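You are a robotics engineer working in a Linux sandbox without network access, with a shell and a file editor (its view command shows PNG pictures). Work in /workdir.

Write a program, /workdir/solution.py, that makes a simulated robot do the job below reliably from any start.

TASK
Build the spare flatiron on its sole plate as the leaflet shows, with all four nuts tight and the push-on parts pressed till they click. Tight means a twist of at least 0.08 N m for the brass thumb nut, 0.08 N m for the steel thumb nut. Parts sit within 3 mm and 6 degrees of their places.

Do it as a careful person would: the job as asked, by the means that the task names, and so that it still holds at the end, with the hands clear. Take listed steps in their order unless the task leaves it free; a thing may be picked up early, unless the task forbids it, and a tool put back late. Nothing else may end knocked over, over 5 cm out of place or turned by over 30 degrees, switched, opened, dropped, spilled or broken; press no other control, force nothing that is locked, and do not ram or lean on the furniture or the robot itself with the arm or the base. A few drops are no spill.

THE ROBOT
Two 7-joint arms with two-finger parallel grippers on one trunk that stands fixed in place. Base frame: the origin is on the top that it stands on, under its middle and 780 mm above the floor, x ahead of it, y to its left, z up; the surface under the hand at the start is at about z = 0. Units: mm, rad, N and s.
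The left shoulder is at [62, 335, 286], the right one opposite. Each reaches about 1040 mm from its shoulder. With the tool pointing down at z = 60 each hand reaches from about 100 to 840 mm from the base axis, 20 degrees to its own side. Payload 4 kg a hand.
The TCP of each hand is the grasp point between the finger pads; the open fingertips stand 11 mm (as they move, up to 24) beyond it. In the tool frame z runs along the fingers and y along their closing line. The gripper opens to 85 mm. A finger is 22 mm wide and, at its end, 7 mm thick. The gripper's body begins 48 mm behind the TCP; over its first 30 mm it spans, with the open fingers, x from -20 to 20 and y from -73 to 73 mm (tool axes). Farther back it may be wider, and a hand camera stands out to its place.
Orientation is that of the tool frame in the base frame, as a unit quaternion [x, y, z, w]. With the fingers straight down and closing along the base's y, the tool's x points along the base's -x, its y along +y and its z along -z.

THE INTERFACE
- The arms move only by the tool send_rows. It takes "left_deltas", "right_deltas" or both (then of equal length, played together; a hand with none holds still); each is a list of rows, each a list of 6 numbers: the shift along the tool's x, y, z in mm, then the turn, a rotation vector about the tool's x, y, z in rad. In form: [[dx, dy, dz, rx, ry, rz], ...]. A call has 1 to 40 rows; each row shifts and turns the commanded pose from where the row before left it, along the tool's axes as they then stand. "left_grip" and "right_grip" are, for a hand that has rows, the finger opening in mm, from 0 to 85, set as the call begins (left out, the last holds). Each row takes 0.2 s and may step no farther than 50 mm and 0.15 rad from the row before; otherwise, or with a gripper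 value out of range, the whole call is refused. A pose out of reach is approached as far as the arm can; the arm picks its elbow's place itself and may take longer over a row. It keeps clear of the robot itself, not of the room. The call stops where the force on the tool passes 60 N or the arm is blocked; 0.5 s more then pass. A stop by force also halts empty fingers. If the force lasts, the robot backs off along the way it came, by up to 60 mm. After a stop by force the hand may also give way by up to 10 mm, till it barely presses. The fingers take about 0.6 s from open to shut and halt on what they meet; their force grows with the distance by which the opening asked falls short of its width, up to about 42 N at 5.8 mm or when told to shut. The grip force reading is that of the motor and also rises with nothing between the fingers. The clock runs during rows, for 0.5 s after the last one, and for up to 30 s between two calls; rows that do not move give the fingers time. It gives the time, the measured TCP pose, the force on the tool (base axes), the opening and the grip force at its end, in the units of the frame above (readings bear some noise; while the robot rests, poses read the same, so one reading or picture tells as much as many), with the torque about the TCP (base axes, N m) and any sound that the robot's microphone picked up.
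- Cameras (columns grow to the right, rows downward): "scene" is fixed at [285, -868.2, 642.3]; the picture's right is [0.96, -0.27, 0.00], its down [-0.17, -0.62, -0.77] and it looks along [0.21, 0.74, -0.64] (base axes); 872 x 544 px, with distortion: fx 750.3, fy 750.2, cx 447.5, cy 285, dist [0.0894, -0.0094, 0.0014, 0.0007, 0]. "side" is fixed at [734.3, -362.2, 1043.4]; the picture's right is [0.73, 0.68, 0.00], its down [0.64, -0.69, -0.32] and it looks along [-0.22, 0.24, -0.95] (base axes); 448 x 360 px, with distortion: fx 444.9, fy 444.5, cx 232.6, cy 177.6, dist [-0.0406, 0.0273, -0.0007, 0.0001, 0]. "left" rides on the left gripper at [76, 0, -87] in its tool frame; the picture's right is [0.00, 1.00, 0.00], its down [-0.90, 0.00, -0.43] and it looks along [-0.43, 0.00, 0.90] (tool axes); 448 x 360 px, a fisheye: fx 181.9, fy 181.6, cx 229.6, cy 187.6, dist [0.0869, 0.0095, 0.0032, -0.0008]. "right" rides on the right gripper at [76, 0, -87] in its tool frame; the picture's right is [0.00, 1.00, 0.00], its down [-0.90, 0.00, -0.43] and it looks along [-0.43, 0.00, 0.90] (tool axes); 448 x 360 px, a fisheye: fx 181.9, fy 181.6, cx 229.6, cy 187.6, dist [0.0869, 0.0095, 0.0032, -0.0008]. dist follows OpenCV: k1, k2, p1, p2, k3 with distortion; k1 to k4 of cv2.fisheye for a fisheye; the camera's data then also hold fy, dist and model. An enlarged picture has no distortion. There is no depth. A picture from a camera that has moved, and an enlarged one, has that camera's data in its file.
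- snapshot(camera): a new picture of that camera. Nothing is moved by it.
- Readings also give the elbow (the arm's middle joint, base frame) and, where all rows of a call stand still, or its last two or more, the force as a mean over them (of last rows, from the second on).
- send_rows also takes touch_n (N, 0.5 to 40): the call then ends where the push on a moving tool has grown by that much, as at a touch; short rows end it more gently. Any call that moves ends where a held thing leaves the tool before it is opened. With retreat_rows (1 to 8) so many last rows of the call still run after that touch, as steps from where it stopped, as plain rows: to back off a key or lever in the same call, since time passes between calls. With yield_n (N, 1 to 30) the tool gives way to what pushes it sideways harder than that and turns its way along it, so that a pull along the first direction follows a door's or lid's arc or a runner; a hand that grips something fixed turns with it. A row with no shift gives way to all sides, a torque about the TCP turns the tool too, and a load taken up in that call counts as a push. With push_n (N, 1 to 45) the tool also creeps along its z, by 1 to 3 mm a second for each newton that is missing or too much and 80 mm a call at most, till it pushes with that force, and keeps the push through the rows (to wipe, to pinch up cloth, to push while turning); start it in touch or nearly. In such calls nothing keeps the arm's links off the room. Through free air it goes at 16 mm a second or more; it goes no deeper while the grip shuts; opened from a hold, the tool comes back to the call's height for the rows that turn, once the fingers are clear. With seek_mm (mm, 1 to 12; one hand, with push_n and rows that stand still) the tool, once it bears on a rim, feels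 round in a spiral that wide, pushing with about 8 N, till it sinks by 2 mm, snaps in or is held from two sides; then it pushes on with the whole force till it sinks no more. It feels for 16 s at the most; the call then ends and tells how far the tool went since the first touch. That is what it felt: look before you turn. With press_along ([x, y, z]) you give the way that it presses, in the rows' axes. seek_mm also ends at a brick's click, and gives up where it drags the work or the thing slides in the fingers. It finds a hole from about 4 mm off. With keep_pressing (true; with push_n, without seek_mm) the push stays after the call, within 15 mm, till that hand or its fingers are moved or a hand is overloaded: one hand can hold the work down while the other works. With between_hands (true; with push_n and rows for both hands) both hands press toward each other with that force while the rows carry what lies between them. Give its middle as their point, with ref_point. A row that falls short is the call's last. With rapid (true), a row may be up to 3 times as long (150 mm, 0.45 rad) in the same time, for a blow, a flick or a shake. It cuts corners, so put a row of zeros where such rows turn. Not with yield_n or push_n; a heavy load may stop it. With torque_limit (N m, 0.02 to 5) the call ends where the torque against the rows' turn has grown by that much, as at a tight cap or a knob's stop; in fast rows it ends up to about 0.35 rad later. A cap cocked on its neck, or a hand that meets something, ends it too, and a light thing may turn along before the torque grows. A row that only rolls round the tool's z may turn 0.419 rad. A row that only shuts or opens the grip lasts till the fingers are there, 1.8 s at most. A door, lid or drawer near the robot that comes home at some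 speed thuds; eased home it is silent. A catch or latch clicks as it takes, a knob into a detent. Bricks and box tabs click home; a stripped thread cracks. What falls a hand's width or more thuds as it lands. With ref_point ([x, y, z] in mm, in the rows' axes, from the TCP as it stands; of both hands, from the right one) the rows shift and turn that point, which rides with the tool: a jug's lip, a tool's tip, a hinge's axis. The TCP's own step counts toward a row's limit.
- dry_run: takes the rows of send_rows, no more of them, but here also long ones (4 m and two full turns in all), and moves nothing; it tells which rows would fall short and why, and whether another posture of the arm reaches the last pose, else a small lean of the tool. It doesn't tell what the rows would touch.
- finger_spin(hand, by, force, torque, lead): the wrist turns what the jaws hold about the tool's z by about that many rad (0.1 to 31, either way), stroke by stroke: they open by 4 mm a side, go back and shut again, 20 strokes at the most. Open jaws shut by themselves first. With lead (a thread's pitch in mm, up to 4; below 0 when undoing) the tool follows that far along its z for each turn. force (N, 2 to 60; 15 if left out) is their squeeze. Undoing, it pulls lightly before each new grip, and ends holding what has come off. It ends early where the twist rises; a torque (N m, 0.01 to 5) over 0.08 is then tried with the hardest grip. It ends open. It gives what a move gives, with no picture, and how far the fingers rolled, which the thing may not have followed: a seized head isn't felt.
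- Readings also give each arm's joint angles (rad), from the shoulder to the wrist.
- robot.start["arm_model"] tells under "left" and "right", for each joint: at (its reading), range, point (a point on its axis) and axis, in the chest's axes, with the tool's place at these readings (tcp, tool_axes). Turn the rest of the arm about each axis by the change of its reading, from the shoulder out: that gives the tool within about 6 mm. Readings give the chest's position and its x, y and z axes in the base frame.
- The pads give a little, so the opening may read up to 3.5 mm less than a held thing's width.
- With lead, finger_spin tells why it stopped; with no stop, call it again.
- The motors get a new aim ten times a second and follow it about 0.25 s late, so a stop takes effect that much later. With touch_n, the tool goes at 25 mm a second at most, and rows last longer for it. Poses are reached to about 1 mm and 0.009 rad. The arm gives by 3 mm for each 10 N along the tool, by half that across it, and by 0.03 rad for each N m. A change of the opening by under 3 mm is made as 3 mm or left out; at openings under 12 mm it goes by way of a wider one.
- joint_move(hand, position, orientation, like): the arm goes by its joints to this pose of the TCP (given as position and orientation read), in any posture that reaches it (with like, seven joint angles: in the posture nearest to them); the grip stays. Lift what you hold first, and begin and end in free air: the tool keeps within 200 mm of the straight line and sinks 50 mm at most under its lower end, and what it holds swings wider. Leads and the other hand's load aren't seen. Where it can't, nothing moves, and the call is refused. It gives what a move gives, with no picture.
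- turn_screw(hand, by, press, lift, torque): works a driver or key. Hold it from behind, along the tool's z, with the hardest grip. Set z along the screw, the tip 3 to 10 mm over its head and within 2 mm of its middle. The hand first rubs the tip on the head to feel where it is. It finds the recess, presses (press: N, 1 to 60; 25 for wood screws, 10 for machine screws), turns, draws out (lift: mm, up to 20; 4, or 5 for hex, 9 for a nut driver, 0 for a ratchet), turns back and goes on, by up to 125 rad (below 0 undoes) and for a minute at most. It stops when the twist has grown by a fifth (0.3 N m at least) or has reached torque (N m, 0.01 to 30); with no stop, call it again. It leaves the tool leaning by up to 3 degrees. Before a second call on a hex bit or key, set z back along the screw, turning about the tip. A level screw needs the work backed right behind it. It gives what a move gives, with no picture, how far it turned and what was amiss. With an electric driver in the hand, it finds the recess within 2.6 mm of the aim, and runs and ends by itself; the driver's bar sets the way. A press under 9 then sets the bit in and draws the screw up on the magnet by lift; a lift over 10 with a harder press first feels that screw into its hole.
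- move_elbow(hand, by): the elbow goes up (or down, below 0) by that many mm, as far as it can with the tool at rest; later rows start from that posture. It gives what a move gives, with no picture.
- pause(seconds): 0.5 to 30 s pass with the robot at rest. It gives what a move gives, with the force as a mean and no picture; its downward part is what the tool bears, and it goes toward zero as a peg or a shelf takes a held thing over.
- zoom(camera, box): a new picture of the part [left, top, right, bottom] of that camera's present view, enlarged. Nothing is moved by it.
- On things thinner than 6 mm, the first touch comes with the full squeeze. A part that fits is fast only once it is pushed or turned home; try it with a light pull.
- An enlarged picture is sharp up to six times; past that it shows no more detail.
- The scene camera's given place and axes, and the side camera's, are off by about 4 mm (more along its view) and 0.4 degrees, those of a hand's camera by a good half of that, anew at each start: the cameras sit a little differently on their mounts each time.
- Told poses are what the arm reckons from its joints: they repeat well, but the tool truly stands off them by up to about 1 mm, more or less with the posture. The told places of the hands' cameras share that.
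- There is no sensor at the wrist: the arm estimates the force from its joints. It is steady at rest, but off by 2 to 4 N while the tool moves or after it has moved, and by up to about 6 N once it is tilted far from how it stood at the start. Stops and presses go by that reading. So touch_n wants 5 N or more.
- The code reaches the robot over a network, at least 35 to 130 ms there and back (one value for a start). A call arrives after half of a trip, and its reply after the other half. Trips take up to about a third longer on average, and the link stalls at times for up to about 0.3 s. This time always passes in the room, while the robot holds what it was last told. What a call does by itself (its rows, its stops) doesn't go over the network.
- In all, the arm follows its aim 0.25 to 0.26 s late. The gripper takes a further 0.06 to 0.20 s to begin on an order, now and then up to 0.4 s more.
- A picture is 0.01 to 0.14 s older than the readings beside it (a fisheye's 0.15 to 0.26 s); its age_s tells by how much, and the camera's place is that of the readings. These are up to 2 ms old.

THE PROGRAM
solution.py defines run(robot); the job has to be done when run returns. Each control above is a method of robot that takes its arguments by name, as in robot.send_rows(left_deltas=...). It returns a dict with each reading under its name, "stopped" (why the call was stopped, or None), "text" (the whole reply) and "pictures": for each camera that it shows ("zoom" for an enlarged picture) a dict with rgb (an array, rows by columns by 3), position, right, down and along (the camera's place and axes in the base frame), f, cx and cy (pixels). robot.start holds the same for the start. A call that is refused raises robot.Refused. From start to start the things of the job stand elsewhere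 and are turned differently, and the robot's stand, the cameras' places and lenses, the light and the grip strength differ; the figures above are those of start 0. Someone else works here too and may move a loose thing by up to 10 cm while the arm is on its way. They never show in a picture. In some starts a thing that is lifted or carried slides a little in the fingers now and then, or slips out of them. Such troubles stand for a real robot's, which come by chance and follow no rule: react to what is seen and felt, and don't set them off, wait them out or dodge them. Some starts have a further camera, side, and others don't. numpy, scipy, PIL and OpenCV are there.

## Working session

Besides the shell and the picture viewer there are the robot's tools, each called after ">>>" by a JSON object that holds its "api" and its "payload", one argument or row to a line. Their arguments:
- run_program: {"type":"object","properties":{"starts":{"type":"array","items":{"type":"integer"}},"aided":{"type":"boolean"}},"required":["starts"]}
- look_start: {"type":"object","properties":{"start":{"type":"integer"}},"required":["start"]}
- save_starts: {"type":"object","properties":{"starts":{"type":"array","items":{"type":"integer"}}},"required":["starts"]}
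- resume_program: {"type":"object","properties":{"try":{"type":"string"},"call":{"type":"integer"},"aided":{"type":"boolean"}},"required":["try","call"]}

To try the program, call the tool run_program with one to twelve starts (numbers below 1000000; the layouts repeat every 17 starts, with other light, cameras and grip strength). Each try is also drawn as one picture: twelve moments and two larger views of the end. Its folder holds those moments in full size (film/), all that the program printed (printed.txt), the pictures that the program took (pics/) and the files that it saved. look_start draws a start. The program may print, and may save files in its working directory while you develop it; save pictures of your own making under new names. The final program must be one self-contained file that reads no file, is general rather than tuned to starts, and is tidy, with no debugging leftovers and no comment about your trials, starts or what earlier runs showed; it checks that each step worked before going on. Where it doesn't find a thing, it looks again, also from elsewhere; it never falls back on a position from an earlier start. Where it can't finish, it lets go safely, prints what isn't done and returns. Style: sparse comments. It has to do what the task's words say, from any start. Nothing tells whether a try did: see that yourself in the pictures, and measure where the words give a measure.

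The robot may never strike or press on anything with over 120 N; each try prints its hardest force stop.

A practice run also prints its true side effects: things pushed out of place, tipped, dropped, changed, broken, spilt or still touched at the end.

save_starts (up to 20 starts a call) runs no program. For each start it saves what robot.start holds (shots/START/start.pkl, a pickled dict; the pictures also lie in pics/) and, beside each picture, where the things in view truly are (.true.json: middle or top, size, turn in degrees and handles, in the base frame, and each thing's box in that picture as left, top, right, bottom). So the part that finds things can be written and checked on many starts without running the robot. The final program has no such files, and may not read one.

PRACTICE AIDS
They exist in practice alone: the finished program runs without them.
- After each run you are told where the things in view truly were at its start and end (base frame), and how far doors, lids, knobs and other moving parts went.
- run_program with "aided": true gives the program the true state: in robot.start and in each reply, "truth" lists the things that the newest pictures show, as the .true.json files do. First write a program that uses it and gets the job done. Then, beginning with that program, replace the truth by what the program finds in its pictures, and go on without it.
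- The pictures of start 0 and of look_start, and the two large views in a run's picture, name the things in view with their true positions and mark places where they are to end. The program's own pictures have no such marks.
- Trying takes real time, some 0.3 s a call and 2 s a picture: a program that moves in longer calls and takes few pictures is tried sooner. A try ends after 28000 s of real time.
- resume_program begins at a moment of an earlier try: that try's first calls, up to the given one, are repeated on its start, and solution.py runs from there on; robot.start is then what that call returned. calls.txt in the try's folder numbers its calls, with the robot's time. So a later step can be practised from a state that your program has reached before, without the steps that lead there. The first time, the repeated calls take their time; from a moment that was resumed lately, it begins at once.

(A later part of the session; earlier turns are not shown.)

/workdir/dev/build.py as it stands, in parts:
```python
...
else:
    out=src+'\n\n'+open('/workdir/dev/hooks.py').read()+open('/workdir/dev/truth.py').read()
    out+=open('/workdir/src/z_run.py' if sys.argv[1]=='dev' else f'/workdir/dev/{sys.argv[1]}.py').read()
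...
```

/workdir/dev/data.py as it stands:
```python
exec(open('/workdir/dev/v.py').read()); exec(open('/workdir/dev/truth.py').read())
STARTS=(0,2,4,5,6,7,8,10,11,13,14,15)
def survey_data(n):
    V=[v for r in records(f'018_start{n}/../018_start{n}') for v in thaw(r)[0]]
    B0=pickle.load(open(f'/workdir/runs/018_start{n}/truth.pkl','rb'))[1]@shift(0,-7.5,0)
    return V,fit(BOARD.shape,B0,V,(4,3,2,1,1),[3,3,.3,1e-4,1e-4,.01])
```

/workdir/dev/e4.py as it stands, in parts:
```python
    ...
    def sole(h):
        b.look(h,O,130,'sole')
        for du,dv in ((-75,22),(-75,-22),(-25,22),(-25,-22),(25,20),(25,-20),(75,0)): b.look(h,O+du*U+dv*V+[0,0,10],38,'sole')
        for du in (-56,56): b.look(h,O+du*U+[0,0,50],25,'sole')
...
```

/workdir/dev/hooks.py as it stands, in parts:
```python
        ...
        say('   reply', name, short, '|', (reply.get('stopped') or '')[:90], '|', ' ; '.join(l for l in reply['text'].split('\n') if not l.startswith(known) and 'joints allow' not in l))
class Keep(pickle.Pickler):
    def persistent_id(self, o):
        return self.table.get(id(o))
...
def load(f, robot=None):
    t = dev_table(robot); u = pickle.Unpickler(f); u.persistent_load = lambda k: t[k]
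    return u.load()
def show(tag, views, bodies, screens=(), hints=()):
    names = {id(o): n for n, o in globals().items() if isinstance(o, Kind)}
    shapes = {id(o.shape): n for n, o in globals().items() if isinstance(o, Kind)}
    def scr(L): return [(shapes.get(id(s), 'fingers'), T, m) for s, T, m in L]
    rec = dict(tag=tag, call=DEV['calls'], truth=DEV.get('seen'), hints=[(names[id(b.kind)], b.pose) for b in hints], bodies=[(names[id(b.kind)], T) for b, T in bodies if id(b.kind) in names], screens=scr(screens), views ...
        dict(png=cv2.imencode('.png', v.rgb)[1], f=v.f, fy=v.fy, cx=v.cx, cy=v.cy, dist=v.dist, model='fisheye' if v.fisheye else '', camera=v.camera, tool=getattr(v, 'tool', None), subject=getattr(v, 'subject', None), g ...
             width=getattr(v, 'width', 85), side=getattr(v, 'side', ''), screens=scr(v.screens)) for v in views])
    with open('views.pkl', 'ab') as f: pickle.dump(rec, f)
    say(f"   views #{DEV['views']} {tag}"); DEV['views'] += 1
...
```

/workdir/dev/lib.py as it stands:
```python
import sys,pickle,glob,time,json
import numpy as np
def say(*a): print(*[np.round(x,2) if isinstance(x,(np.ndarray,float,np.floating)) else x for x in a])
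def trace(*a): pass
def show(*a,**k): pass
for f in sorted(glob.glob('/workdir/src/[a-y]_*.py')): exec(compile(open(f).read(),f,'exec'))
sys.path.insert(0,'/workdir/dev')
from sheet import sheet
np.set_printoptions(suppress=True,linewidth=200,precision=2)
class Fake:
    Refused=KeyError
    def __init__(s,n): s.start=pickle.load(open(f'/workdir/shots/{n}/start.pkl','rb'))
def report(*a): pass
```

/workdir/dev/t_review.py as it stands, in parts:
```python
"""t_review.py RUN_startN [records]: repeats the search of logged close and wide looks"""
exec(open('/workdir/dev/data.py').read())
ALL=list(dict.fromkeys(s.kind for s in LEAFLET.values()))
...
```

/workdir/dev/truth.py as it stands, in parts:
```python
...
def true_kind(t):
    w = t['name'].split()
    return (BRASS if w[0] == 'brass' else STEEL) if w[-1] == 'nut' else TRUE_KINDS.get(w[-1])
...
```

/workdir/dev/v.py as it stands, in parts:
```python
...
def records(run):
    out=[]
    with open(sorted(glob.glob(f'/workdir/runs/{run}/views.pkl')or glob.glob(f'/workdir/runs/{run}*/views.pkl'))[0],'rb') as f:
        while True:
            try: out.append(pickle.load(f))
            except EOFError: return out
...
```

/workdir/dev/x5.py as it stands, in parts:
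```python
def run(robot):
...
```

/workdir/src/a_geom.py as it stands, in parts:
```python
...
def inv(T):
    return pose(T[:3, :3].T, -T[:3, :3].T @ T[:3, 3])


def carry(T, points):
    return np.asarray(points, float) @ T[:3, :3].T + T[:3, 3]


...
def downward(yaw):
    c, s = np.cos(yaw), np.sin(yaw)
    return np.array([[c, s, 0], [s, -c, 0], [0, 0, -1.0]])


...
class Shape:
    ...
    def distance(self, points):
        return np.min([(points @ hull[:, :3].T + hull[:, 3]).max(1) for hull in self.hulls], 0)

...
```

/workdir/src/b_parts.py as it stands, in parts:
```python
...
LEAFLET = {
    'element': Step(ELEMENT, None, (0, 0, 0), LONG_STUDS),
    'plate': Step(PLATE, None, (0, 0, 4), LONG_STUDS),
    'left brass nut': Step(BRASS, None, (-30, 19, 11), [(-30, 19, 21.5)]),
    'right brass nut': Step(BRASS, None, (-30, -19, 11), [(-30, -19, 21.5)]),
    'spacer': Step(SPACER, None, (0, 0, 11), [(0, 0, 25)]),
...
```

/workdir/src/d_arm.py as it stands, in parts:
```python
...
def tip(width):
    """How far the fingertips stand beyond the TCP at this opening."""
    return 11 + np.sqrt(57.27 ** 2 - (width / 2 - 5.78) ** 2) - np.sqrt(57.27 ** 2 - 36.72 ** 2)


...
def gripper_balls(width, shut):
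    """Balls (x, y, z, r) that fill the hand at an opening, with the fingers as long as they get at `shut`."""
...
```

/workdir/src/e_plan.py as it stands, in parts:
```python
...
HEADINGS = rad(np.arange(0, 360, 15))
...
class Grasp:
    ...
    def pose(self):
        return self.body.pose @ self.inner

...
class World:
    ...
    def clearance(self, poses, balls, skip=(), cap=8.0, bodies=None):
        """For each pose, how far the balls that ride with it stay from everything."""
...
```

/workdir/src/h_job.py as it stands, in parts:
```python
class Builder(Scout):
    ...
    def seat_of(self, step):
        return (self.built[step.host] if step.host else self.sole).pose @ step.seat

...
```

```bash
cd /workdir && export OMP_NUM_THREADS=1 && grep -v "views #\|  end \|  held\|sight\|nut truth\|press \|touch" runs/022_start7/log.txt | awk '/===== block/{f=1} /===== cover/{f=0} /===== bulb/{f=1} /===== sleeve/{f=0} f' | cut -c1-190 | sed 's/  */ /g'
```

```text
[519 1149s] ===== block real 3651 cpu 251
[531 1178s] close 2 terminal_block:68/t90 | leads sleeve:55 cpu 262
[539 1221s] measure terminal block [-0.05 0.07 -0.08] [ 0. -0. -0.02] [np.float64(0.75)] 90.0
[539 1221s] plan False right w 42 tool [ 0.33 0.43 -0.84] tips -3.77 merit 6.22 lean 19.87 goal [ 0.4 -0.69 0.6 0.3 -0.52 -0.8 ]
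[542 1228s] grip 42.2 41.8 [-1.2 0.7 0.3] [ 0.02 0.14 -0.23]
[547 1240s] put down [ 0.01 0.99 -0.07] [-1.4 1.7 0.7]
[561 1269s] close 2 terminal_block:82/t0 | leads cpu 272
[569 1313s] measure terminal block [ 0.12 0.46 -0.17] [ 0. -0. -0.08] [np.float64(0.76)] 0.0
[569 1313s] plan True right w 42 tool [-0. 0. -1.] tips 2.5 merit 7.13 lean 0.0 goal [ 0.71 0.71 -0. -0. -0. -1. ]
[572 1320s] grip 42.2 41.4 [-1.5 1.7 0.1] [0.03 0.57 0.36]
[577 1328s] pins [-0.81 -0.83 0.45] [ 0. -0. -0.4] 0.74 2
[588 1343s] inspect [-0.39 -0.38 1.08] [-1.61 1.81 0.06] 0.71
[588 1343s] ===== fuse real 3977 cpu 273
[597 1358s] close 2 fuse:72/t90 | leads bulb:55 steel:53 steel:50 cpu 285
[605 1400s] measure fuse [ 0.14 -0.25 0.1 ] [-0. -0. -1.15] [np.float64(0.83)] 90.0
[605 1400s] plan False right w 12 tool [-0.28 0.28 -0.92] tips -3.32 merit 2.68 lean 20.3 goal [ 0. 0.69 0.73 0. 0.73 -0.69]
[608 1407s] grip 11.5 41.3 [-1.3 0.7 1. ] [-0.14 -0.08 0.01]
[613 1418s] put down [-0.16 0.02 -0.15] [-0.5 0. 1.5]
[625 1440s] close 2 bulb:71/t19!FAR126 | leads fuse:67 cpu 291
[634 1471s] review 2 | leads cpu 295
[640 1482s] close 2 | leads cpu 303
[652 1527s] close 2 steel_nut:67/t90 | leads cpu 310
[780 1731s] survey [502.24 -49.94 9.06] 44.93 0.77 0.62 [0.98 0.91 0.88]
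[780 1731s] review 30 deck:84/t0 handle:77/t91 cover:73/t0 lamp_cap:81/t90 knob:79/t180 steel_nut:71/t0 fuse:71/t0 cord_sleeve:68/t96 steel_nut:59/t90 | leads bulb:64 bulb:60 bulb:57 bulb:5
[789 1774s] close 2 fuse:70/t0 | leads bulb:63 cpu 385
[802 1802s] measure fuse [ 0.04 -0.47 0.49] [-0. 0. 0.] [np.float64(0.84)] 0.0
[802 1802s] plan True right w 12 tool [-0. -0. -1.] tips 1.0 merit 6.45 lean 0.01 goal [ 0.51 0.86 -0. -0. -0. -1. ]
[805 1808s] grip 11.5 42.6 [-2.1 1.6 0.2] [-0.08 -0. 0.03]
[810 1816s] pins [ 0.72 0.48 -0.57] [0. 0. 0.] 0.82 2
[826 1838s] inspect [0.32 0.11 2.53] [ 0.01 -0.38 0.02] 0.79
[830 1844s] top [0.67 0.9 0.26]
[833 1850s] reply send_rows {'right_deltas': '8 rows'} | | heard: snap
[840 1858s] inspect [-0.41 -0.69 -0.16] [-0.27 -0.05 -0.01] 0.88
[1319 2940s] ===== bulb real 7362 cpu 475
[1328 2954s] close 2 bulb:68/t90 | leads cpu 477
[1333 2964s] measure bulb [-0.35 0.61 -0.3 ] [3.65 1.82 0.36] [np.float64(0.76)] 85.92
[1333 2964s] plan True right w 12 tool [-0. 0. -1.] tips 2.47 merit 4.21 lean 0.01 goal [ 0. -0.07 -1. -0. 1. -0.07]
[1336 2970s] grip 22.6 0.1 [-0.6 6.3 2.7] [-2.46 -1.12 -2.59]
[1338 2972s] TROUBLE bulb the fingers did not close on the part
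[1353 2994s] review 2 bulb:66/t0!T88 | leads cpu 480
[1362 3011s] close 2 bulb:59/t90 | leads cpu 483
[1370 3025s] measure bulb [-0.09 0. 0.12] [-0. -0. 1.81] [np.float64(0.64)] 90.0
[1370 3025s] plan True right w 12 tool [ 0. 0. -1.] tips 2.75 merit 4.46 lean 0.01 goal [ 0. 0. 1. -0.26 0.97 -0. ]
[1373 3030s] grip 21.5 0.0 [-1.8 0.8 0. ] [ 1.74 2.26 -19.35]
[1375 3032s] TROUBLE bulb the fingers did not close on the part
[1387 3049s] review 2 bulb:63/t0!T88 | leads cpu 486
[1564 3370s] survey [501.98 -50.16 8.85] 44.91 0.77 0.3 [0.97 0.9 0.87]
[1564 3370s] review 36 lamp_cap:76/t90 cord_sleeve:72/t96 bulb:58/t19!T88 | leads cpu 511
[1573 3412s] close 2 bulb:66/t90 | leads cpu 515
[1578 3421s] measure bulb [-0.05 0.12 -0.15] [ 0. 0. -0.76] [np.float64(0.76)] 90.0
[1578 3421s] plan True left w 12 tool [ 0.09 -0.19 -0.98] tips 2.61 merit 2.42 lean 0.01 goal [-0.2 -0.05 -0.98 0.94 0.26 -0.21]
[1581 3426s] grip 11.8 41.6 [-0.1 0.5 1.7] [ 0.03 -0.27 0.19]
[1586 3437s] pins [-2.28 -2.1 0.1 ] [ 0. -0. 0.] 0.84 2
[1605 3468s] inspect [0.31 0.33 1.47] [-0.09 0.57 -0.03] 0.83
[1609 3474s] top [ 0.87 -0.5 -0.44]
[1613 3483s] reply send_rows {'left_deltas': '8 rows'} | | heard: snap
[1620 3491s] inspect [0.47 0.16 0.61] [0.06 0.64 0.01] 0.86
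```

```bash
cd /workdir && export OMP_NUM_THREADS=1 && cat > /tmp/q.py <<'EOF'
exec(open('/workdir/dev/data.py').read())
import os
for d in sorted(glob.glob('/workdir/runs/02[02]_start*')):
    if not os.path.exists(d+'/views.pkl'): continue
    R=records(os.path.basename(d)+'/'); first={}; picked=set(); out=[]
    for i,r in enumerate(R):
        for t in r.get('truth') or []:
            n=t['name']
            if 'nut' in n: continue
            k=true_kind(t)
            if n in first and n not in picked and np.linalg.norm(np.subtract(t['centre'],first[n]))>8 and k.name not in picked:
                out.append(f"{k.name}@{r['call']}:{np.subtract(t['centre'],first[n])}"); picked.add(n)
            first.setdefault(n,t['centre'])
        if r['tag'].startswith('pick '): picked.add(r['tag'][5:])
    print(os.path.basename(d),len(R),len(out),out[:3])
EOF
python3 /tmp/q.py; grep -c "left the fingers\|slid in" runs/02[02]_start*/log.txt | tr '\n' ' '
```

```text
020_start0 157 0 []
020_start10 117 0 []
020_start14 57 0 []
020_start2 203 0 []
020_start4 119 0 []
020_start5 233 0 []
022_start1 128 0 []
022_start10 190 9 ['spindle@619:[-20.   3.  -3.]', 'thermostat@630:[-26.  -2.   0.]', 'terminal block@630:[-28.  -2.   0.]']
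022_start14 123 9 ['spacer@191:[ 1. 70.  0.]', 'thermostat@191:[ 1. 67.  0.]', 'terminal block@191:[ 7. 60.  0.]']
022_start16 53 9 ['spacer@225:[ 27. 111.   0.]', 'thermostat@225:[ 21. 112.   0.]', 'cover@225:[ 43. 105.   0.]']
022_start3 50 9 ['thermostat@187:[ 45. -11.   0.]', 'terminal block@187:[46. -8.  0.]', 'cover@187:[28. -2.  0.]']
022_start5 239 9 ['spacer@248:[16. -4.  0.]', 'thermostat@248:[16. -2.  0.]', 'cover@248:[10. -1.  0.]']
022_start6 77 10 ['spacer@189:[-10.  54.   0.]', 'thermostat@189:[-3.  8. -6.]', 'terminal block@189:[-8. 55.  0.]']
022_start7 128 0 []
022_start9 42 0 []
runs/020_start0/log.txt:1 runs/020_start10/log.txt:0 runs/020_start14/log.txt:0 runs/020_start2/log.txt:5 runs/020_start4/log.txt:0 runs/020_start5/log.txt:4 runs/022_start1/log.txt:0 runs/022_start10/log.txt:0 runs/022_start12/log.txt:0 runs/022_start14/log.txt:0 runs/022_start16/log.txt:1 runs/022_start2/log.txt:0 runs/022_start3/log.txt:0 runs/022_start5/log.txt:1 runs/022_start6/log.txt:0 runs/022_start7/log.txt:0 runs/022_start8/log.txt:0 runs/022_start9/log.txt:0 
```

```bash
cd /workdir && sed -n '1333,1338p;1370,1375p' runs/022_start7/trace.txt | cut -c1-420 | sed 's/the force on the tool changed by as much as was asked; the commanded pose now lies on the row.s line, as far along as the tool got/TOUCH/'; grep -n "views #" runs/022_start7/log.txt | awk -F'[][ ]' '$2==625||$2==1333||$2==1370' 
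```

```text
1333 2963.9 real 7394 cpu 478 zoom {'camera': 'right', 'box': [205, 168, 250, 213]} -> None None None None None None {}
1334 2966.2 real 7403 cpu 478 send_rows {'right_deltas': '2 rows', 'right_grip': 22.0} -> None [573.6, 72.7, 65.0] [-4.8, 8.3, 7.1] 22.9 [0.689, 1.049, 0.066, 0.916, -0.058, 1.187, -1.738] [345.1, -101.8, 495.0] {}
1335 2967.6 real 7408 cpu 478 send_rows {'right_deltas': '7 rows', 'touch_n': 8} -> stopped in row 3 (right hand): TOUCH [573.4, 74.1, 61.3] [-1.4, 1.9, 0.5] 22.6 [0.695, 1.054, 0.07, 0.918, -0.059, 1.178, -1.744] [345.2, -100.1, 493.0] {}
1336 2969.5 real 7413 cpu 478 send_rows {'right_deltas': '6 rows', 'touch_n': 12} -> None [572.8, 73.0, 37.3] [-0.6, 6.3, 2.7] 22.6 [0.695, 1.077, 0.07, 0.949, -0.061, 1.121, -1.74] [348.2, -97.0, 485.0] {}
1337 2970.5 real 7417 cpu 478 send_rows {'right_deltas': '1 rows', 'right_grip': 22.0} -> None [572.6, 72.6, 36.3] [0.0, 6.1, 2.3] 22.6 [0.695, 1.077, 0.07, 0.953, -0.063, 1.115, -1.74] [348.2, -97.0, 485.0] {}
1338 2971.7 real 7422 cpu 478 send_rows {'right_deltas': '2 rows'} -> None [572.1, 70.2, 61.9] [-0.5, 7.5, -2.8] 21.8 [0.688, 1.037, 0.068, 0.955, -0.063, 1.15, -1.726] [343.0, -104.0, 500.1] {}
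1370 3025.0 real 7497 cpu 483 zoom {'camera': 'right', 'box': [207, 183, 250, 227]} -> None None None None None None {}
1371 3026.8 real 7504 cpu 483 send_rows {'right_deltas': '2 rows', 'right_grip': 22.0} -> None [573.3, 71.3, 64.4] [0.7, 3.2, 5.9] 21.8 [0.588, 1.061, -0.201, 0.915, 0.192, 1.192, 1.311] [368.0, -131.1, 491.9] {}
1372 3028.2 real 7509 cpu 483 send_rows {'right_deltas': '6 rows', 'touch_n': 8} -> stopped in row 4 (right hand): TOUCH [573.9, 72.1, 57.5] [0.9, 4.5, -2.3] 21.5 [0.588, 1.072, -0.201, 0.913, 0.192, 1.182, 1.309] [370.0, -130.1, 488.1] {}
1373 3029.8 real 7516 cpu 483 send_rows {'right_deltas': '5 rows', 'touch_n': 12} -> stopped in row 4 (right hand): TOUCH [574.3, 72.3, 54.1] [-1.8, 0.8, 0.0] 21.5 [0.585, 1.077, -0.204, 0.916, 0.194, 1.173, 1.314] [371.0, -130.0, 486.9] {}
1374 3030.7 real 7518 cpu 483 send_rows {'right_deltas': '1 rows', 'right_grip': 22.0} -> None [574.6, 72.5, 54.1] [-2.0, 0.7, -0.2] 21.5 [0.583, 1.075, -0.206, 0.922, 0.195, 1.166, 1.316] [371.0, -131.0, 487.0] {}
1375 3031.6 real 7520 cpu 483 send_rows {'right_deltas': '1 rows'} -> None [573.3, 70.4, 63.7] [1.2, 3.5, -3.0] 21.5 [0.583, 1.051, -0.204, 0.941, 0.197, 1.164, 1.311] [367.1, -134.2, 496.2] {}
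193:[625 1440s]    views #49 close
404:[1333 2964s]    views #102 pick bulb
413:[1370 3025s]    views #105 pick bulb
```

```bash
cd /workdir && export OMP_NUM_THREADS=1 && sed -n '1329,1332p;1363,1369p' runs/022_start7/trace.txt | cut -c1-230; cat > /tmp/q.py <<'EOF'
exec(open('/workdir/dev/data.py').read())
import io
src=open('/workdir/dev/hooks.py').read()
exec(src[src.index('class Keep'):src.index('def show')])
B=load(open('/workdir/runs/022_start7/state_1319_bulb.pkl','rb'),Fake(7))
R=records('022_start7')
for i,p in ((102,(573.6,72.7,65)),(102,(572.8,73,37)),(105,(573.9,72.1,57.5))):
    T=R[i]['views'][-1]['tool'].copy(); T[:3,3]=p; print(T.round(2)[:3])
    balls=gripper_balls(22,22)
    for b in B.world.bodies:
        d=b.shape.distance(carry(inv(b.pose)@T,balls[:,:3]))-balls[:,3]
        if d.min()<25: print(b.kind.name,d.min().round(1),balls[d.argmin()])
EOF
python3 /tmp/q.py; rm -f pics/s.png; python3 dev/v.py 022_start7 4 0.7 "[49,102,105,104]"
```

```text
1329 2954.2 real 7384 cpu 478 dry_run {'right_deltas': '9 rows'} -> None None None None None None {'every row is in reach': ''}
1330 2961.7 real 7387 cpu 478 send_rows {'right_deltas': '12 rows', 'right_grip': 22.0} -> None [548.9, 119.3, 75.3] [-0.7, 0.6, -0.1] 22.6 [0.764, 1.058, 0.065, 0.862, -0.061, 1.218, -1.817] [327.8, -79.9, 492.1] {}
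1331 2961.7 real 7388 cpu 478 zoom {'camera': 'right', 'box': [206, 101, 254, 149]} -> None None None None None None {}
1332 2963.9 real 7393 cpu 478 send_rows {'right_deltas': '5 rows'} -> None [571.1, 72.6, 65.9] [-3.2, 7.3, 1.4] 22.6 [0.693, 1.042, 0.066, 0.93, -0.059, 1.18, -1.747] [343.0, -102.0, 498.0] {}
1363 3010.8 real 7482 cpu 483 dry_run {'right_deltas': '3 rows'} -> None None None None None None {'every row is in reach': ''}
1364 3015.2 real 7483 cpu 483 send_rows {'right_deltas': '3 rows', 'right_grip': 22.0} -> None [575.1, 27.2, 242.1] [-0.8, 1.9, 0.8] 21.5 [0.351, 0.859, -0.229, 0.824, -0.182, 1.482, 0.038] [359.9, -226.1, 562.0] {}
1365 3019.8 real 7488 cpu 483 joint_move {'hand': 'right', 'position': [586.0409599261995, 68.34802391991425, 225.5211697247634], 'orientation': [0.5222616962614434, 0.8527852722802616, 2.5520977675676755e-16, 1.669786688929441e-1
1366 3019.8 real 7488 cpu 483 dry_run {'right_deltas': '4 rows'} -> None None None None None None {'every row is in reach': ''}
1367 3023.0 real 7491 cpu 483 send_rows {'right_deltas': '7 rows', 'right_grip': 22.0} -> None [617.9, 91.7, 75.0] [-0.5, 2.6, 0.7] 21.5 [0.593, 1.199, -0.218, 0.564, 0.208, 1.389, 1.33] [387.9, -115.1, 440.0] {}
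1368 3023.0 real 7492 cpu 483 zoom {'camera': 'right', 'box': [156, 179, 195, 218]} -> None None None None None None {}
1369 3025.0 real 7496 cpu 483 send_rows {'right_deltas': '5 rows'} -> None [573.6, 70.3, 66.1] [3.0, 5.7, 0.2] 21.5 [0.586, 1.052, -0.194, 0.927, 0.185, 1.178, 1.285] [366.9, -133.0, 495.0] {}
[[  0.44  -0.9   -0.   573.6 ]
 [ -0.9   -0.44  -0.01  72.7 ]
 [  0.01   0.01  -1.    65.  ]]
deck 21.2 [ -7.    36.7  -26.92   7.  ]
cover 23.7 [11.   17.6  24.08  0.  ]
handle 4.1 [  7.    58.39 -68.44   7.  ]
[[  0.44  -0.9   -0.   572.8 ]
 [ -0.9   -0.44  -0.01  73.  ]
 [  0.01   0.01  -1.    37.  ]]
sole plate 5.1 [ 5.   22.   15.58  2.7 ]
deck 7.9 [  7.    43.86 -40.62   7.  ]
cover 6.5 [ 5.   22.   15.58  2.7 ]
steel nut 19.2 [  7.    51.02 -54.32   7.  ]
handle 3.9 [  7.    58.39 -68.44   7.  ]
[[ -0.45   0.89   0.   573.9 ]
 [  0.89   0.45  -0.    72.1 ]
 [ -0.    -0.    -1.    57.5 ]]
sole plate 18.1 [  5.5  -17.6   24.08   0.  ]
deck 14.5 [ -7.   -36.7  -26.92   7.  ]
cover 18.8 [-11.   -17.6   24.08   0.  ]
handle -0.5 [ -7.   -58.39 -68.44   7.  ]
8
```

View /workdir/pics/s.png

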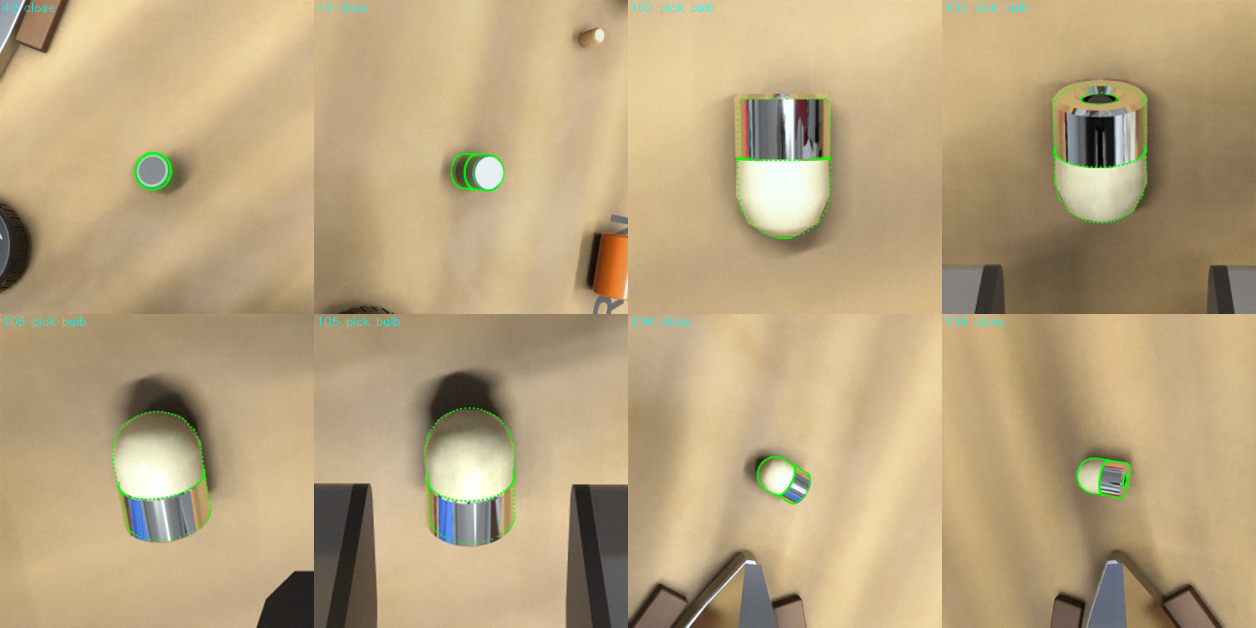

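```bash
cd /workdir && grep -v "views #\|  end \|  held\|sight\|nut truth" runs/022_start1/log.txt | awk '/===== cover/{f=1} f' | head -36 | cut -c1-170 | sed 's/  */ /g'; for s in 5 10; do grep -n "pins \[" runs/022_start$s/log.txt | awk '{print $1,$(NF-1)}' | tr '\n' ' ' | cut -c1-400; echo; done
```

```text
[1613 3412s] ===== cover real 7347 cpu 753
[1624 3424s] measure cover [-0.97 -0.56 -1.09] [ 0. -0. -0.08] [np.float64(0.7)] 0.0
[1624 3424s] plan True left w 58 tool [ 0. 0. -1.] tips 32.0 merit 7.23 lean 0.05 goal [ 0.71 0.7 0. 0. 0. -1. ]
[1627 3430s] grip 57.9 37.4 [-1.8 1. 4. ] [-0.12 -0.26 -0.68]
[1634 3438s] pins [ 0.2 -0.38 0.48] [-0. 0. 0.05] 0.83 4
[1639 3450s] touch [ 0.38 -0.59 -1.81] [-1.2 0. 3.7]
[1648 3457s] inspect [0.49 0.04 0.36] [ 0.95 -0.43 -0.17] 0.65
[1648 3457s] ===== deck real 7423 cpu 756
[1655 3464s] measure deck [-0.83 -0.15 0.16] [ 0. -0. 0.06] [np.float64(0.91)] 0.0
[1655 3464s] plan True left w 58 tool [ 0. 0. -1.] tips 1.0 merit 6.93 lean 0.05 goal [ 0.71 0.71 0. 0. 0. -1. ]
[1658 3470s] grip 57.9 37.4 [-1.9 -0.1 2.8] [0.45 0.34 0.42]
[1665 3478s] pins [-0.04 0.11 0.02] [ 0. -0. -0.03] 0.73 4
[1670 3487s] touch [-0.41 0.03 0.45] [-2.1 0.4 3.3]
[1679 3494s] inspect [-0.19 0.57 0.52] [ 0.39 -0.37 0.17] 0.87
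[1679 3494s] ===== front steel nut real 7485 cpu 758
[1691 3513s] close 2 steel_nut:76/t0 | leads bulb:57 cpu 764
[1698 3533s] measure steel nut [ 0.13 -0.18 0.6 ] [ 0. -0. 0.] [np.float64(0.76)] 0.0
[1698 3533s] plan False right w 17.0 tool [-0.2 -0.05 -0.98] tips 1.05 merit 5.33 lean 0.0 goal [-0.98 -0. -0.21 0.21 -0. -0.98]
[1701 3539s] grip 15.7 38.4 [ 1. -1. -0.7] [ 0.02 0.49 -0.51]
[1706 3550s] put down [-0.38 -0.73 1.1 ] [-1.4 -1.3 -1.4]
[1718 3577s] close 2 steel_nut:73/t0 | leads bulb:50 cpu 771
[1726 3606s] measure steel nut [0.24 0.01 0.07] [ 0. -0. 0.] [np.float64(0.87)] 0.0
[1726 3606s] plan False right w 17.0 tool [ 0. 0. -1.] tips 1.0 merit 5.97 lean 0.0 goal [-0. 1. -0. -0. -0. -1.]
[1729 3613s] grip 16.6 38.0 [-0.7 -2.3 -0.6] [-0.28 0.68 0.15]
[1734 3622s] put down [-0.09 0. 0.37] [-0.8 -0.3 -0.8]
[1742 3630s] close 2 steel_nut:77/t0 | leads bulb:57 cpu 782
[1747 3652s] measure steel nut [ 0.21 -0.1 0.11] [-0. 0. -0.] [np.float64(0.85)] 0.0
[1747 3652s] plan False right w 17.0 tool [ 0. -0. -1.] tips 1.0 merit 5.97 lean 0.0 goal [ 0. 1. 0. -0. 0. -1.]
[1750 3662s] grip 16.6 38.0 [-0.7 0.4 -0.5] [-0.05 0.02 0.31]
[1755 3668s] put down [-0.16 -0.11 0.31] [-0.9 -0.6 -0.4]
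[1766 3682s] close 2 steel_nut:80/t0 | leads bulb:60 cpu 792
[1774 3707s] measure steel nut [0.08 0.29 0.99] [-0. -0. 0.] [np.float64(0.84)] 0.0
[1774 3707s] plan False right w 17.0 tool [ 0. -0. -1.] tips 1.0 merit 5.97 lean 0.0 goal [-0. 1. -0. -0. 0. -1.]
[1777 3715s] grip 16.6 38.0 [ 0.2 -2.2 -0.9] [-0.13 0.17 -0.71]
[1782 3722s] put down [ 0.02 -0.15 0.88] [-1.8 -1.1 0.1]
[1790 3732s] close 2 steel_nut:79/t0 | leads bulb:59 cpu 800
13:[115 0.86 27:[146 0.83 57:[206 0.8 75:[248 0.91 83:[260 0.91 106:[306 0.0 124:[349 0.67 132:[360 0.69 155:[407 0.87 176:[444 0.93 184:[455 0.93 207:[501 0.92 215:[512 0.93 242:[579 0.91 250:[590 0.93 300:[884 0.1 321:[1096 0.14 339:[1134 0.16 377:[1578 0.1 402:[1816 0.11 427:[1847 0.29 445:[1891 0.22 466:[2103 0.13 484:[2144 0.23 531:[2621 0.33 539:[2633 0.32 577:[2894 0.35 585:[2906 0.33 635:[

13:[115 0.83 27:[146 0.74 45:[184 0.81 70:[243 0.97 78:[254 0.98 101:[300 0.98 109:[311 0.98 132:[357 0.98 140:[368 0.98 180:[619 0.5 188:[630 0.35 337:[2083 0.98 345:[2094 0.28 363:[2134 0.26 392:[2183 0.03 410:[2228 0.07 431:[2444 0.19 449:[2481 0.17 477:[2710 0.12 495:[2751 0.18 524:[3006 0.19 542:[3047 0.2 563:[3281 0.2 581:[3315 0.2 625:[3778 0.1 662:[4053 0.12 
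```

```bash
cd /workdir && export OMP_NUM_THREADS=1 && cat > dev/state.py <<'EOF'
exec(open('/workdir/dev/data.py').read())
import io
_src=open('/workdir/dev/hooks.py').read()
exec(_src[_src.index('class Keep'):_src.index('def show')])
def state(run,tag): return load(open(glob.glob(f'/workdir/runs/{run}/state_*{tag}*.pkl')[0],'rb'),Fake(int(run.split('start')[1])%17))
EOF
cat > /tmp/q.py <<'EOF'
exec(open('/workdir/dev/state.py').read())
B=state('022_start1','front_steel')
for b in B.world.bodies: print(b.kind.name,carry(inv(B.sole.pose),b.middle).round(1),b.sure,b in B.fixed)
step=LEAFLET['front steel nut']
for tips in (1,2,3):
  P=np.array([pose(downward(a),B.seat_of(step)[:3,3]+[0,0,tips+tip(17)]) for a in HEADINGS])
  print(B.world.clearance(P,gripper_balls(27,17),[B.world.board]).round(1))
EOF
python3 /tmp/q.py; grep -v "views #\|  end \|  held\|nut truth" runs/022_start1/log.txt | tail -22 | cut -c1-170 | sed 's/  */ /g' | grep -v "File\|\^\^"
```

```text
sole plate [ 4.1  0.  26.3] False True
fittings [-11.6 -28.7  -2.5] False True
heating element [-0.2  0.3  1.9] True True
pressure plate [ 0.3 -0.8  7.2] True True
brass nut [-29.5  18.7  16.2] True True
brass nut [-29.3 -19.4  15.7] True True
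spacer [ 2.5  0.5 15.2] True True
thermostat [ 8.9 -0.4 28.8] True True
spindle [ 1.  -0.1 46.6] True True
terminal block [-77.7   0.   10. ] True True
deck [-7.7  0.5 45. ] True True
handle [ 327.  -165.1    6.3] True False
cover [ 3.9 -0.3 20.4] True True
knob [-292.  -167.5   -0.9] False False
lamp cap [ 207.6 -117.     2.9] False False
steel nut [-288.3 -116.5   -0.9] False False
cord sleeve [123.4 -64.9   0.3] False False
steel nut [-123.7  -11.9   -0.8] False False
bulb [  99.5 -140.7    1.1] False False
[0.5 0.5 0.5 0.5 0.5 0.5 0.5 0.5 0.5 0.5 0.5 0.5 0.5 0.5 0.5 0.5 0.5 0.5 0.5 0.5 0.5 0.5 0.5 0.5]
[1.5 1.5 1.5 1.5 1.5 1.5 1.5 1.5 1.5 1.5 1.5 1.5 1.5 1.5 1.5 1.5 1.5 1.5 1.5 1.5 1.5 1.5 1.5 1.5]
[2.5 2.5 2.5 2.5 2.5 2.5 2.5 2.5 2.5 2.5 2.5 2.5 2.5 2.5 2.5 2.5 2.5 2.5 2.5 2.5 2.5 2.5 2.5 2.5]
[2002 4170s] measure steel nut [-0.27 0.47 -0.31] [ 0. -0. 0.] [np.float64(0.81)] 0.0
[2002 4170s] plan True right w 17.0 tool [ 0. 0. -1.] tips 2.0 merit 5.74 lean 0.05 goal [-0.97 0.26 -0. 0. 0. -1. ]
[2005 4176s] grip 16.6 37.9 [-0.6 -0.3 0.2] [0.26 0.25 0.1 ]
[2005 4176s] sight [array([ 0., -39., -0.]), array([-39., 39., -0.])] [1. 1.] 33.24 18
[2011 4189s] pins [-0.18 0.22 0.82] [0. 0. 0.] 0.65 2
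[2015 4195s] touch [0.15 0.15 7.68] [-2. -2.4 -1.2]
[2017 4198s] TROUBLE front steel nut there is no room to turn the nut
[2032 4221s] review 2 steel_nut:66/t1 | leads steel:53 cpu 889
[2041 4244s] close 2 steel_nut:79/t0 | leads bulb:57 cpu 898
[2049 4274s] measure steel nut [0.06 0.03 0.53] [ 0. 0. -0.] [np.float64(0.85)] 0.0
[2049 4274s] plan False right w 17.0 tool [-0. 0. -1.] tips 1.0 merit 5.97 lean 0.0 goal [-0. 1. 0. -0. -0. -1.]
[2052 4282s] grip 16.6 38.2 [-0.1 -1.2 -1. ] [-0.21 -0.01 0.87]
[2057 4290s] put down [-0.33 -0.18 0.97] [-0.9 -1.5 0. ]
[2059 4293s] FAILED front steel nut Traceback (most recent call last):
 try: B.build(name)
 raise Hopeless(trouble or 'it cannot be brought upright')
<run_path>.Hopeless: it cannot be brought upright

[2059 4293s] ===== end real 8636 cpu 904
```

```bash
cd /workdir && cat dev/ed.py && sed -n '115,171p' src/c_view.py && sed -n '1,20p' src/a_geom.py && grep -n "def " src/a_geom.py && sed -n '1,40p' src/b_parts.py
```

```text
def sub(p,a,b,count=1):
    p='/workdir/src/'+p; s=open(p).read(); assert a in s,(p,a); open(p,'w').write(s.replace(a,b,count))
def between(p,a,b,new):
    p='/workdir/src/'+p; s=open(p).read(); i=s.index(a); j=s.index(b,i) if b else len(s); open(p,'w').write(s[:i]+new+s[j:])
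        fine = np.clip((a - c) / np.minimum(a - 2 * b + c, -1e-9) / 2, -0.5, 0.5)
        return normals, s[j + 1] + fine * step, strength[i, j]


def told_camera(picture):
    return pose(np.array([picture[k] for k in ('right', 'down', 'along')]).T, picture['position'])


def tint(rgb):
    """Lightness and two measures of hue."""
    return np.log(np.asarray(rgb, np.float32) + 0.08) @ OPPONENT.T


def visible_edges(shape, T, view, screens=(), most=400):
    k = shape.contour(carry(inv(T), view.eye))
    k = thinned(k[view.shows(carry(T, shape.edges[k, :3]), screens)], most)
    e = shape.edges[k]
    return carry(T, e[:, :3]), e[:, 3:6] @ T[:3, :3].T, k


def edge_gaps(shape, T, views, reach, screens):
    """Visible edge points, their normals, the gaps to the pictures' edges, and weights."""
    rows = [np.zeros((0, 9))]
    for view in views:
        points, tangents, k = visible_edges(shape, T, view, screens)
        if len(points) > 3:
            grain = view.grain(points.mean(0))
            span = max(reach, 2.5 * grain)
            normals, gaps, strength = view.feel(points, tangents, span)
            weight = strength * np.maximum(0, 1 - (gaps / span / 1.2) ** 2) ** 2
            rows.append(np.c_[points, normals, gaps, weight, shape.edges[k, 13] / (0.15 ** 2 + grain ** 2) / 4])
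    rows = np.vstack(rows)
    return rows[:, :3], rows[:, 3:6], rows[:, 6], rows[:, 7], rows[:, 8]


def fit(shape, T, views, reaches, spread, axes=np.eye(3), screens=(), pivot=None, start=None):
    """The pose near T at which the shape's edges meet the pictures'; spread is T's doubt in shift and turn."""
    pivot = np.mean(shape.bounds, 0) if pivot is None else pivot
    prior, now = 1 / np.square(spread), T if start is None else start
    for reach in reaches:
        points, normals, gaps, weight, worth = edge_gaps(shape, now, views, reach, screens)
        centre = carry(now, pivot)
        J = np.c_[normals @ axes, np.cross(points - centre, normals) @ axes]
        gone = np.r_[(centre - carry(T, pivot)) @ axes, rotvec(now[:3, :3] @ T[:3, :3].T) @ axes]
        d = np.zeros(6)
        for _ in range(4):
            w = weight * worth / (1 + ((gaps - J @ d) / (reach / 3)) ** 2) / max(1, reach)
            d = np.linalg.solve(J.T @ (J * w[:, None]) + np.diag(prior), J.T @ (w * gaps) - prior * gone)
        R = turn(axes @ d[3:]) @ now[:3, :3]
        now = pose(R, centre + axes @ d[:3] - R @ pivot)
    return now


def support(shape, T, views, screens=(), reach=0.5):
    """The share of the shape's visible edges that the pictures bear out."""
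    _, _, _, weight, worth = edge_gaps(shape, T, views, reach, screens)
    return float(weight @ worth / worth.sum()) if len(weight) > 10 else 0.0
"""Builds the flatiron on its sole plate, in the leaflet's order. Units: mm, rad, N."""
from collections import Counter
from functools import lru_cache, partial

import cv2
import numpy as np
from scipy.spatial import ConvexHull
from scipy.spatial.transform import Rotation

X, Y, Z = np.eye(3)
rad = np.radians


def unit(v):
    v = np.asarray(v, float)
    return v / np.maximum(np.linalg.norm(v, axis=-1, keepdims=True), 1e-12)


def turn(axis, angle=1.0):
    return cv2.Rodrigues(np.asarray(axis, float) * angle)[0]
14:def unit(v):
19:def turn(axis, angle=1.0):
23:def rotvec(R):
27:def angle(a, b):
31:def pose(R=None, p=(0, 0, 0)):
39:def shift(x, y, z):
43:def inv(T):
47:def carry(T, points):
51:def moved(T, d=(0, 0, 0), w=(0, 0, 0)):
56:def swing(a, b):
64:def downward(yaw):
69:def heading(v):
73:def wrap(a):
77:def apart(A, B):
82:def carry_all(poses, points):
86:def thinned(items, most):
90:def well_spread(points, count):
99:def circle(r, n=32):
104:def oblong(hx, hy, r, n=3):
112:def mirrored(half):
117:def ring(outline, z):
124:    def __init__(self, step=1.0):
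132:    def _edge(self, a, b, n1, n2, crease):
141:    def _paint(self, points, normals, colour):
145:    def loft(self, rings, colour='', at=np.eye(4), lines=(), sharp=50):
179:    def _spread(self, length):
183:    def lathe(self, profile, colour='', at=np.eye(4), lines=(), n=32):
186:    def prism(self, outline, z0, z1, colour='', at=np.eye(4)):
189:    def mark(self, outline, z, x=0.0, y=0.0, side=1):
196:    def blocks(self, points, eye, margin=-0.25):
209:    def distance(self, points):
212:    def pieces(self, T):
216:    def bounds(self):
219:    def contour(self, eye, most=10 ** 4):


# The iron's frame: origin on top of the sole at its thick post, x toward the tip.
SOLE_LINE = mirrored([(-95.3, 39.6), (-91.6, 43.3), (-30, 43.5), (-15, 43.0), (0, 41.7), (15, 39.25), (30, 35.6),
                      (45, 31.0), (60, 25.35), (75, 18.35), (90, 9.9), (103.4, 1.5)])
PLATE_LINE = mirrored([(-66, 24), (-62, 28), (-30, 28), (-15, 27.7), (0, 26.45), (15, 24.1), (30, 20.75),
                       (45, 16.4), (67, 8.1)])
DECK_LINE = mirrored([(-91.7, 24.8), (-87.6, 28.9), (-30, 28.95), (-15, 28.75), (0, 27.8), (15, 26.05), (30, 23.5),
                      (45, 20.2), (60, 16.1), (75.8, 10.85)])
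SKIRT_LINE = mirrored([(-95, 39), (-91, 43), (-30, 43), (-15, 42.6), (0, 41.3), (15, 38.8), (35, 33.8), (55, 27),
                       (78, 16.5), (102, 1.5)])
PLATE_HOLES = [(56, 0, 3.2), (-56, 0, 3.2), (18, 0, 3.2), (0, 0, 4.2), (-30, 19, 3.7), (-30, -19, 3.7)]
STUDS = [(56, 0, 2.3, 59.6), (-56, 0, 2.3, 59.6), (-30, 19, 2.45, 21.5), (-30, -19, 2.45, 21.5), (0, 0, 2.95, 25),
         (18, 0, 2.0, 26), (-78.5, 13, 1.9, 10), (-78.5, -13, 1.9, 10)]
BOARD_HALF, SOLE_PLACE = np.array([370, 160]), shift(0, 35, 7)
SOLE_THICKNESS, BOARD_THICKNESS, THREAD = 7, 9, 0.8


def with_pin(shape, x, y, r, z0, z1, colour):
    return shape.lathe([(r, z0), (r, z1 - 0.55 * r), (0.62 * r, z1)], colour, shift(x, y, 0), n=16)


def with_holes(shape, z, holes, underneath=()):
    for x, y, r in holes:
        shape.mark(circle(r, 24), z, x, y)
    for x, y, r in underneath:
        shape.mark(circle(r, 24), 0, x, y, -1)
    return shape


def drum(r, h, colour, top=0.0, bottom=0.0, bevel=0.35):
    shape = Shape(0.7).lathe([(r - bevel, 0), (r, bevel), (r, h - bevel), (r - bevel, h)], colour, lines=(1, 2))
    if top:
        shape.mark(circle(top, 24), h)
    if bottom:
        shape.mark(circle(bottom, 24), 0, side=-1)
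    return shape


def make_nut(r, h, colour):
```

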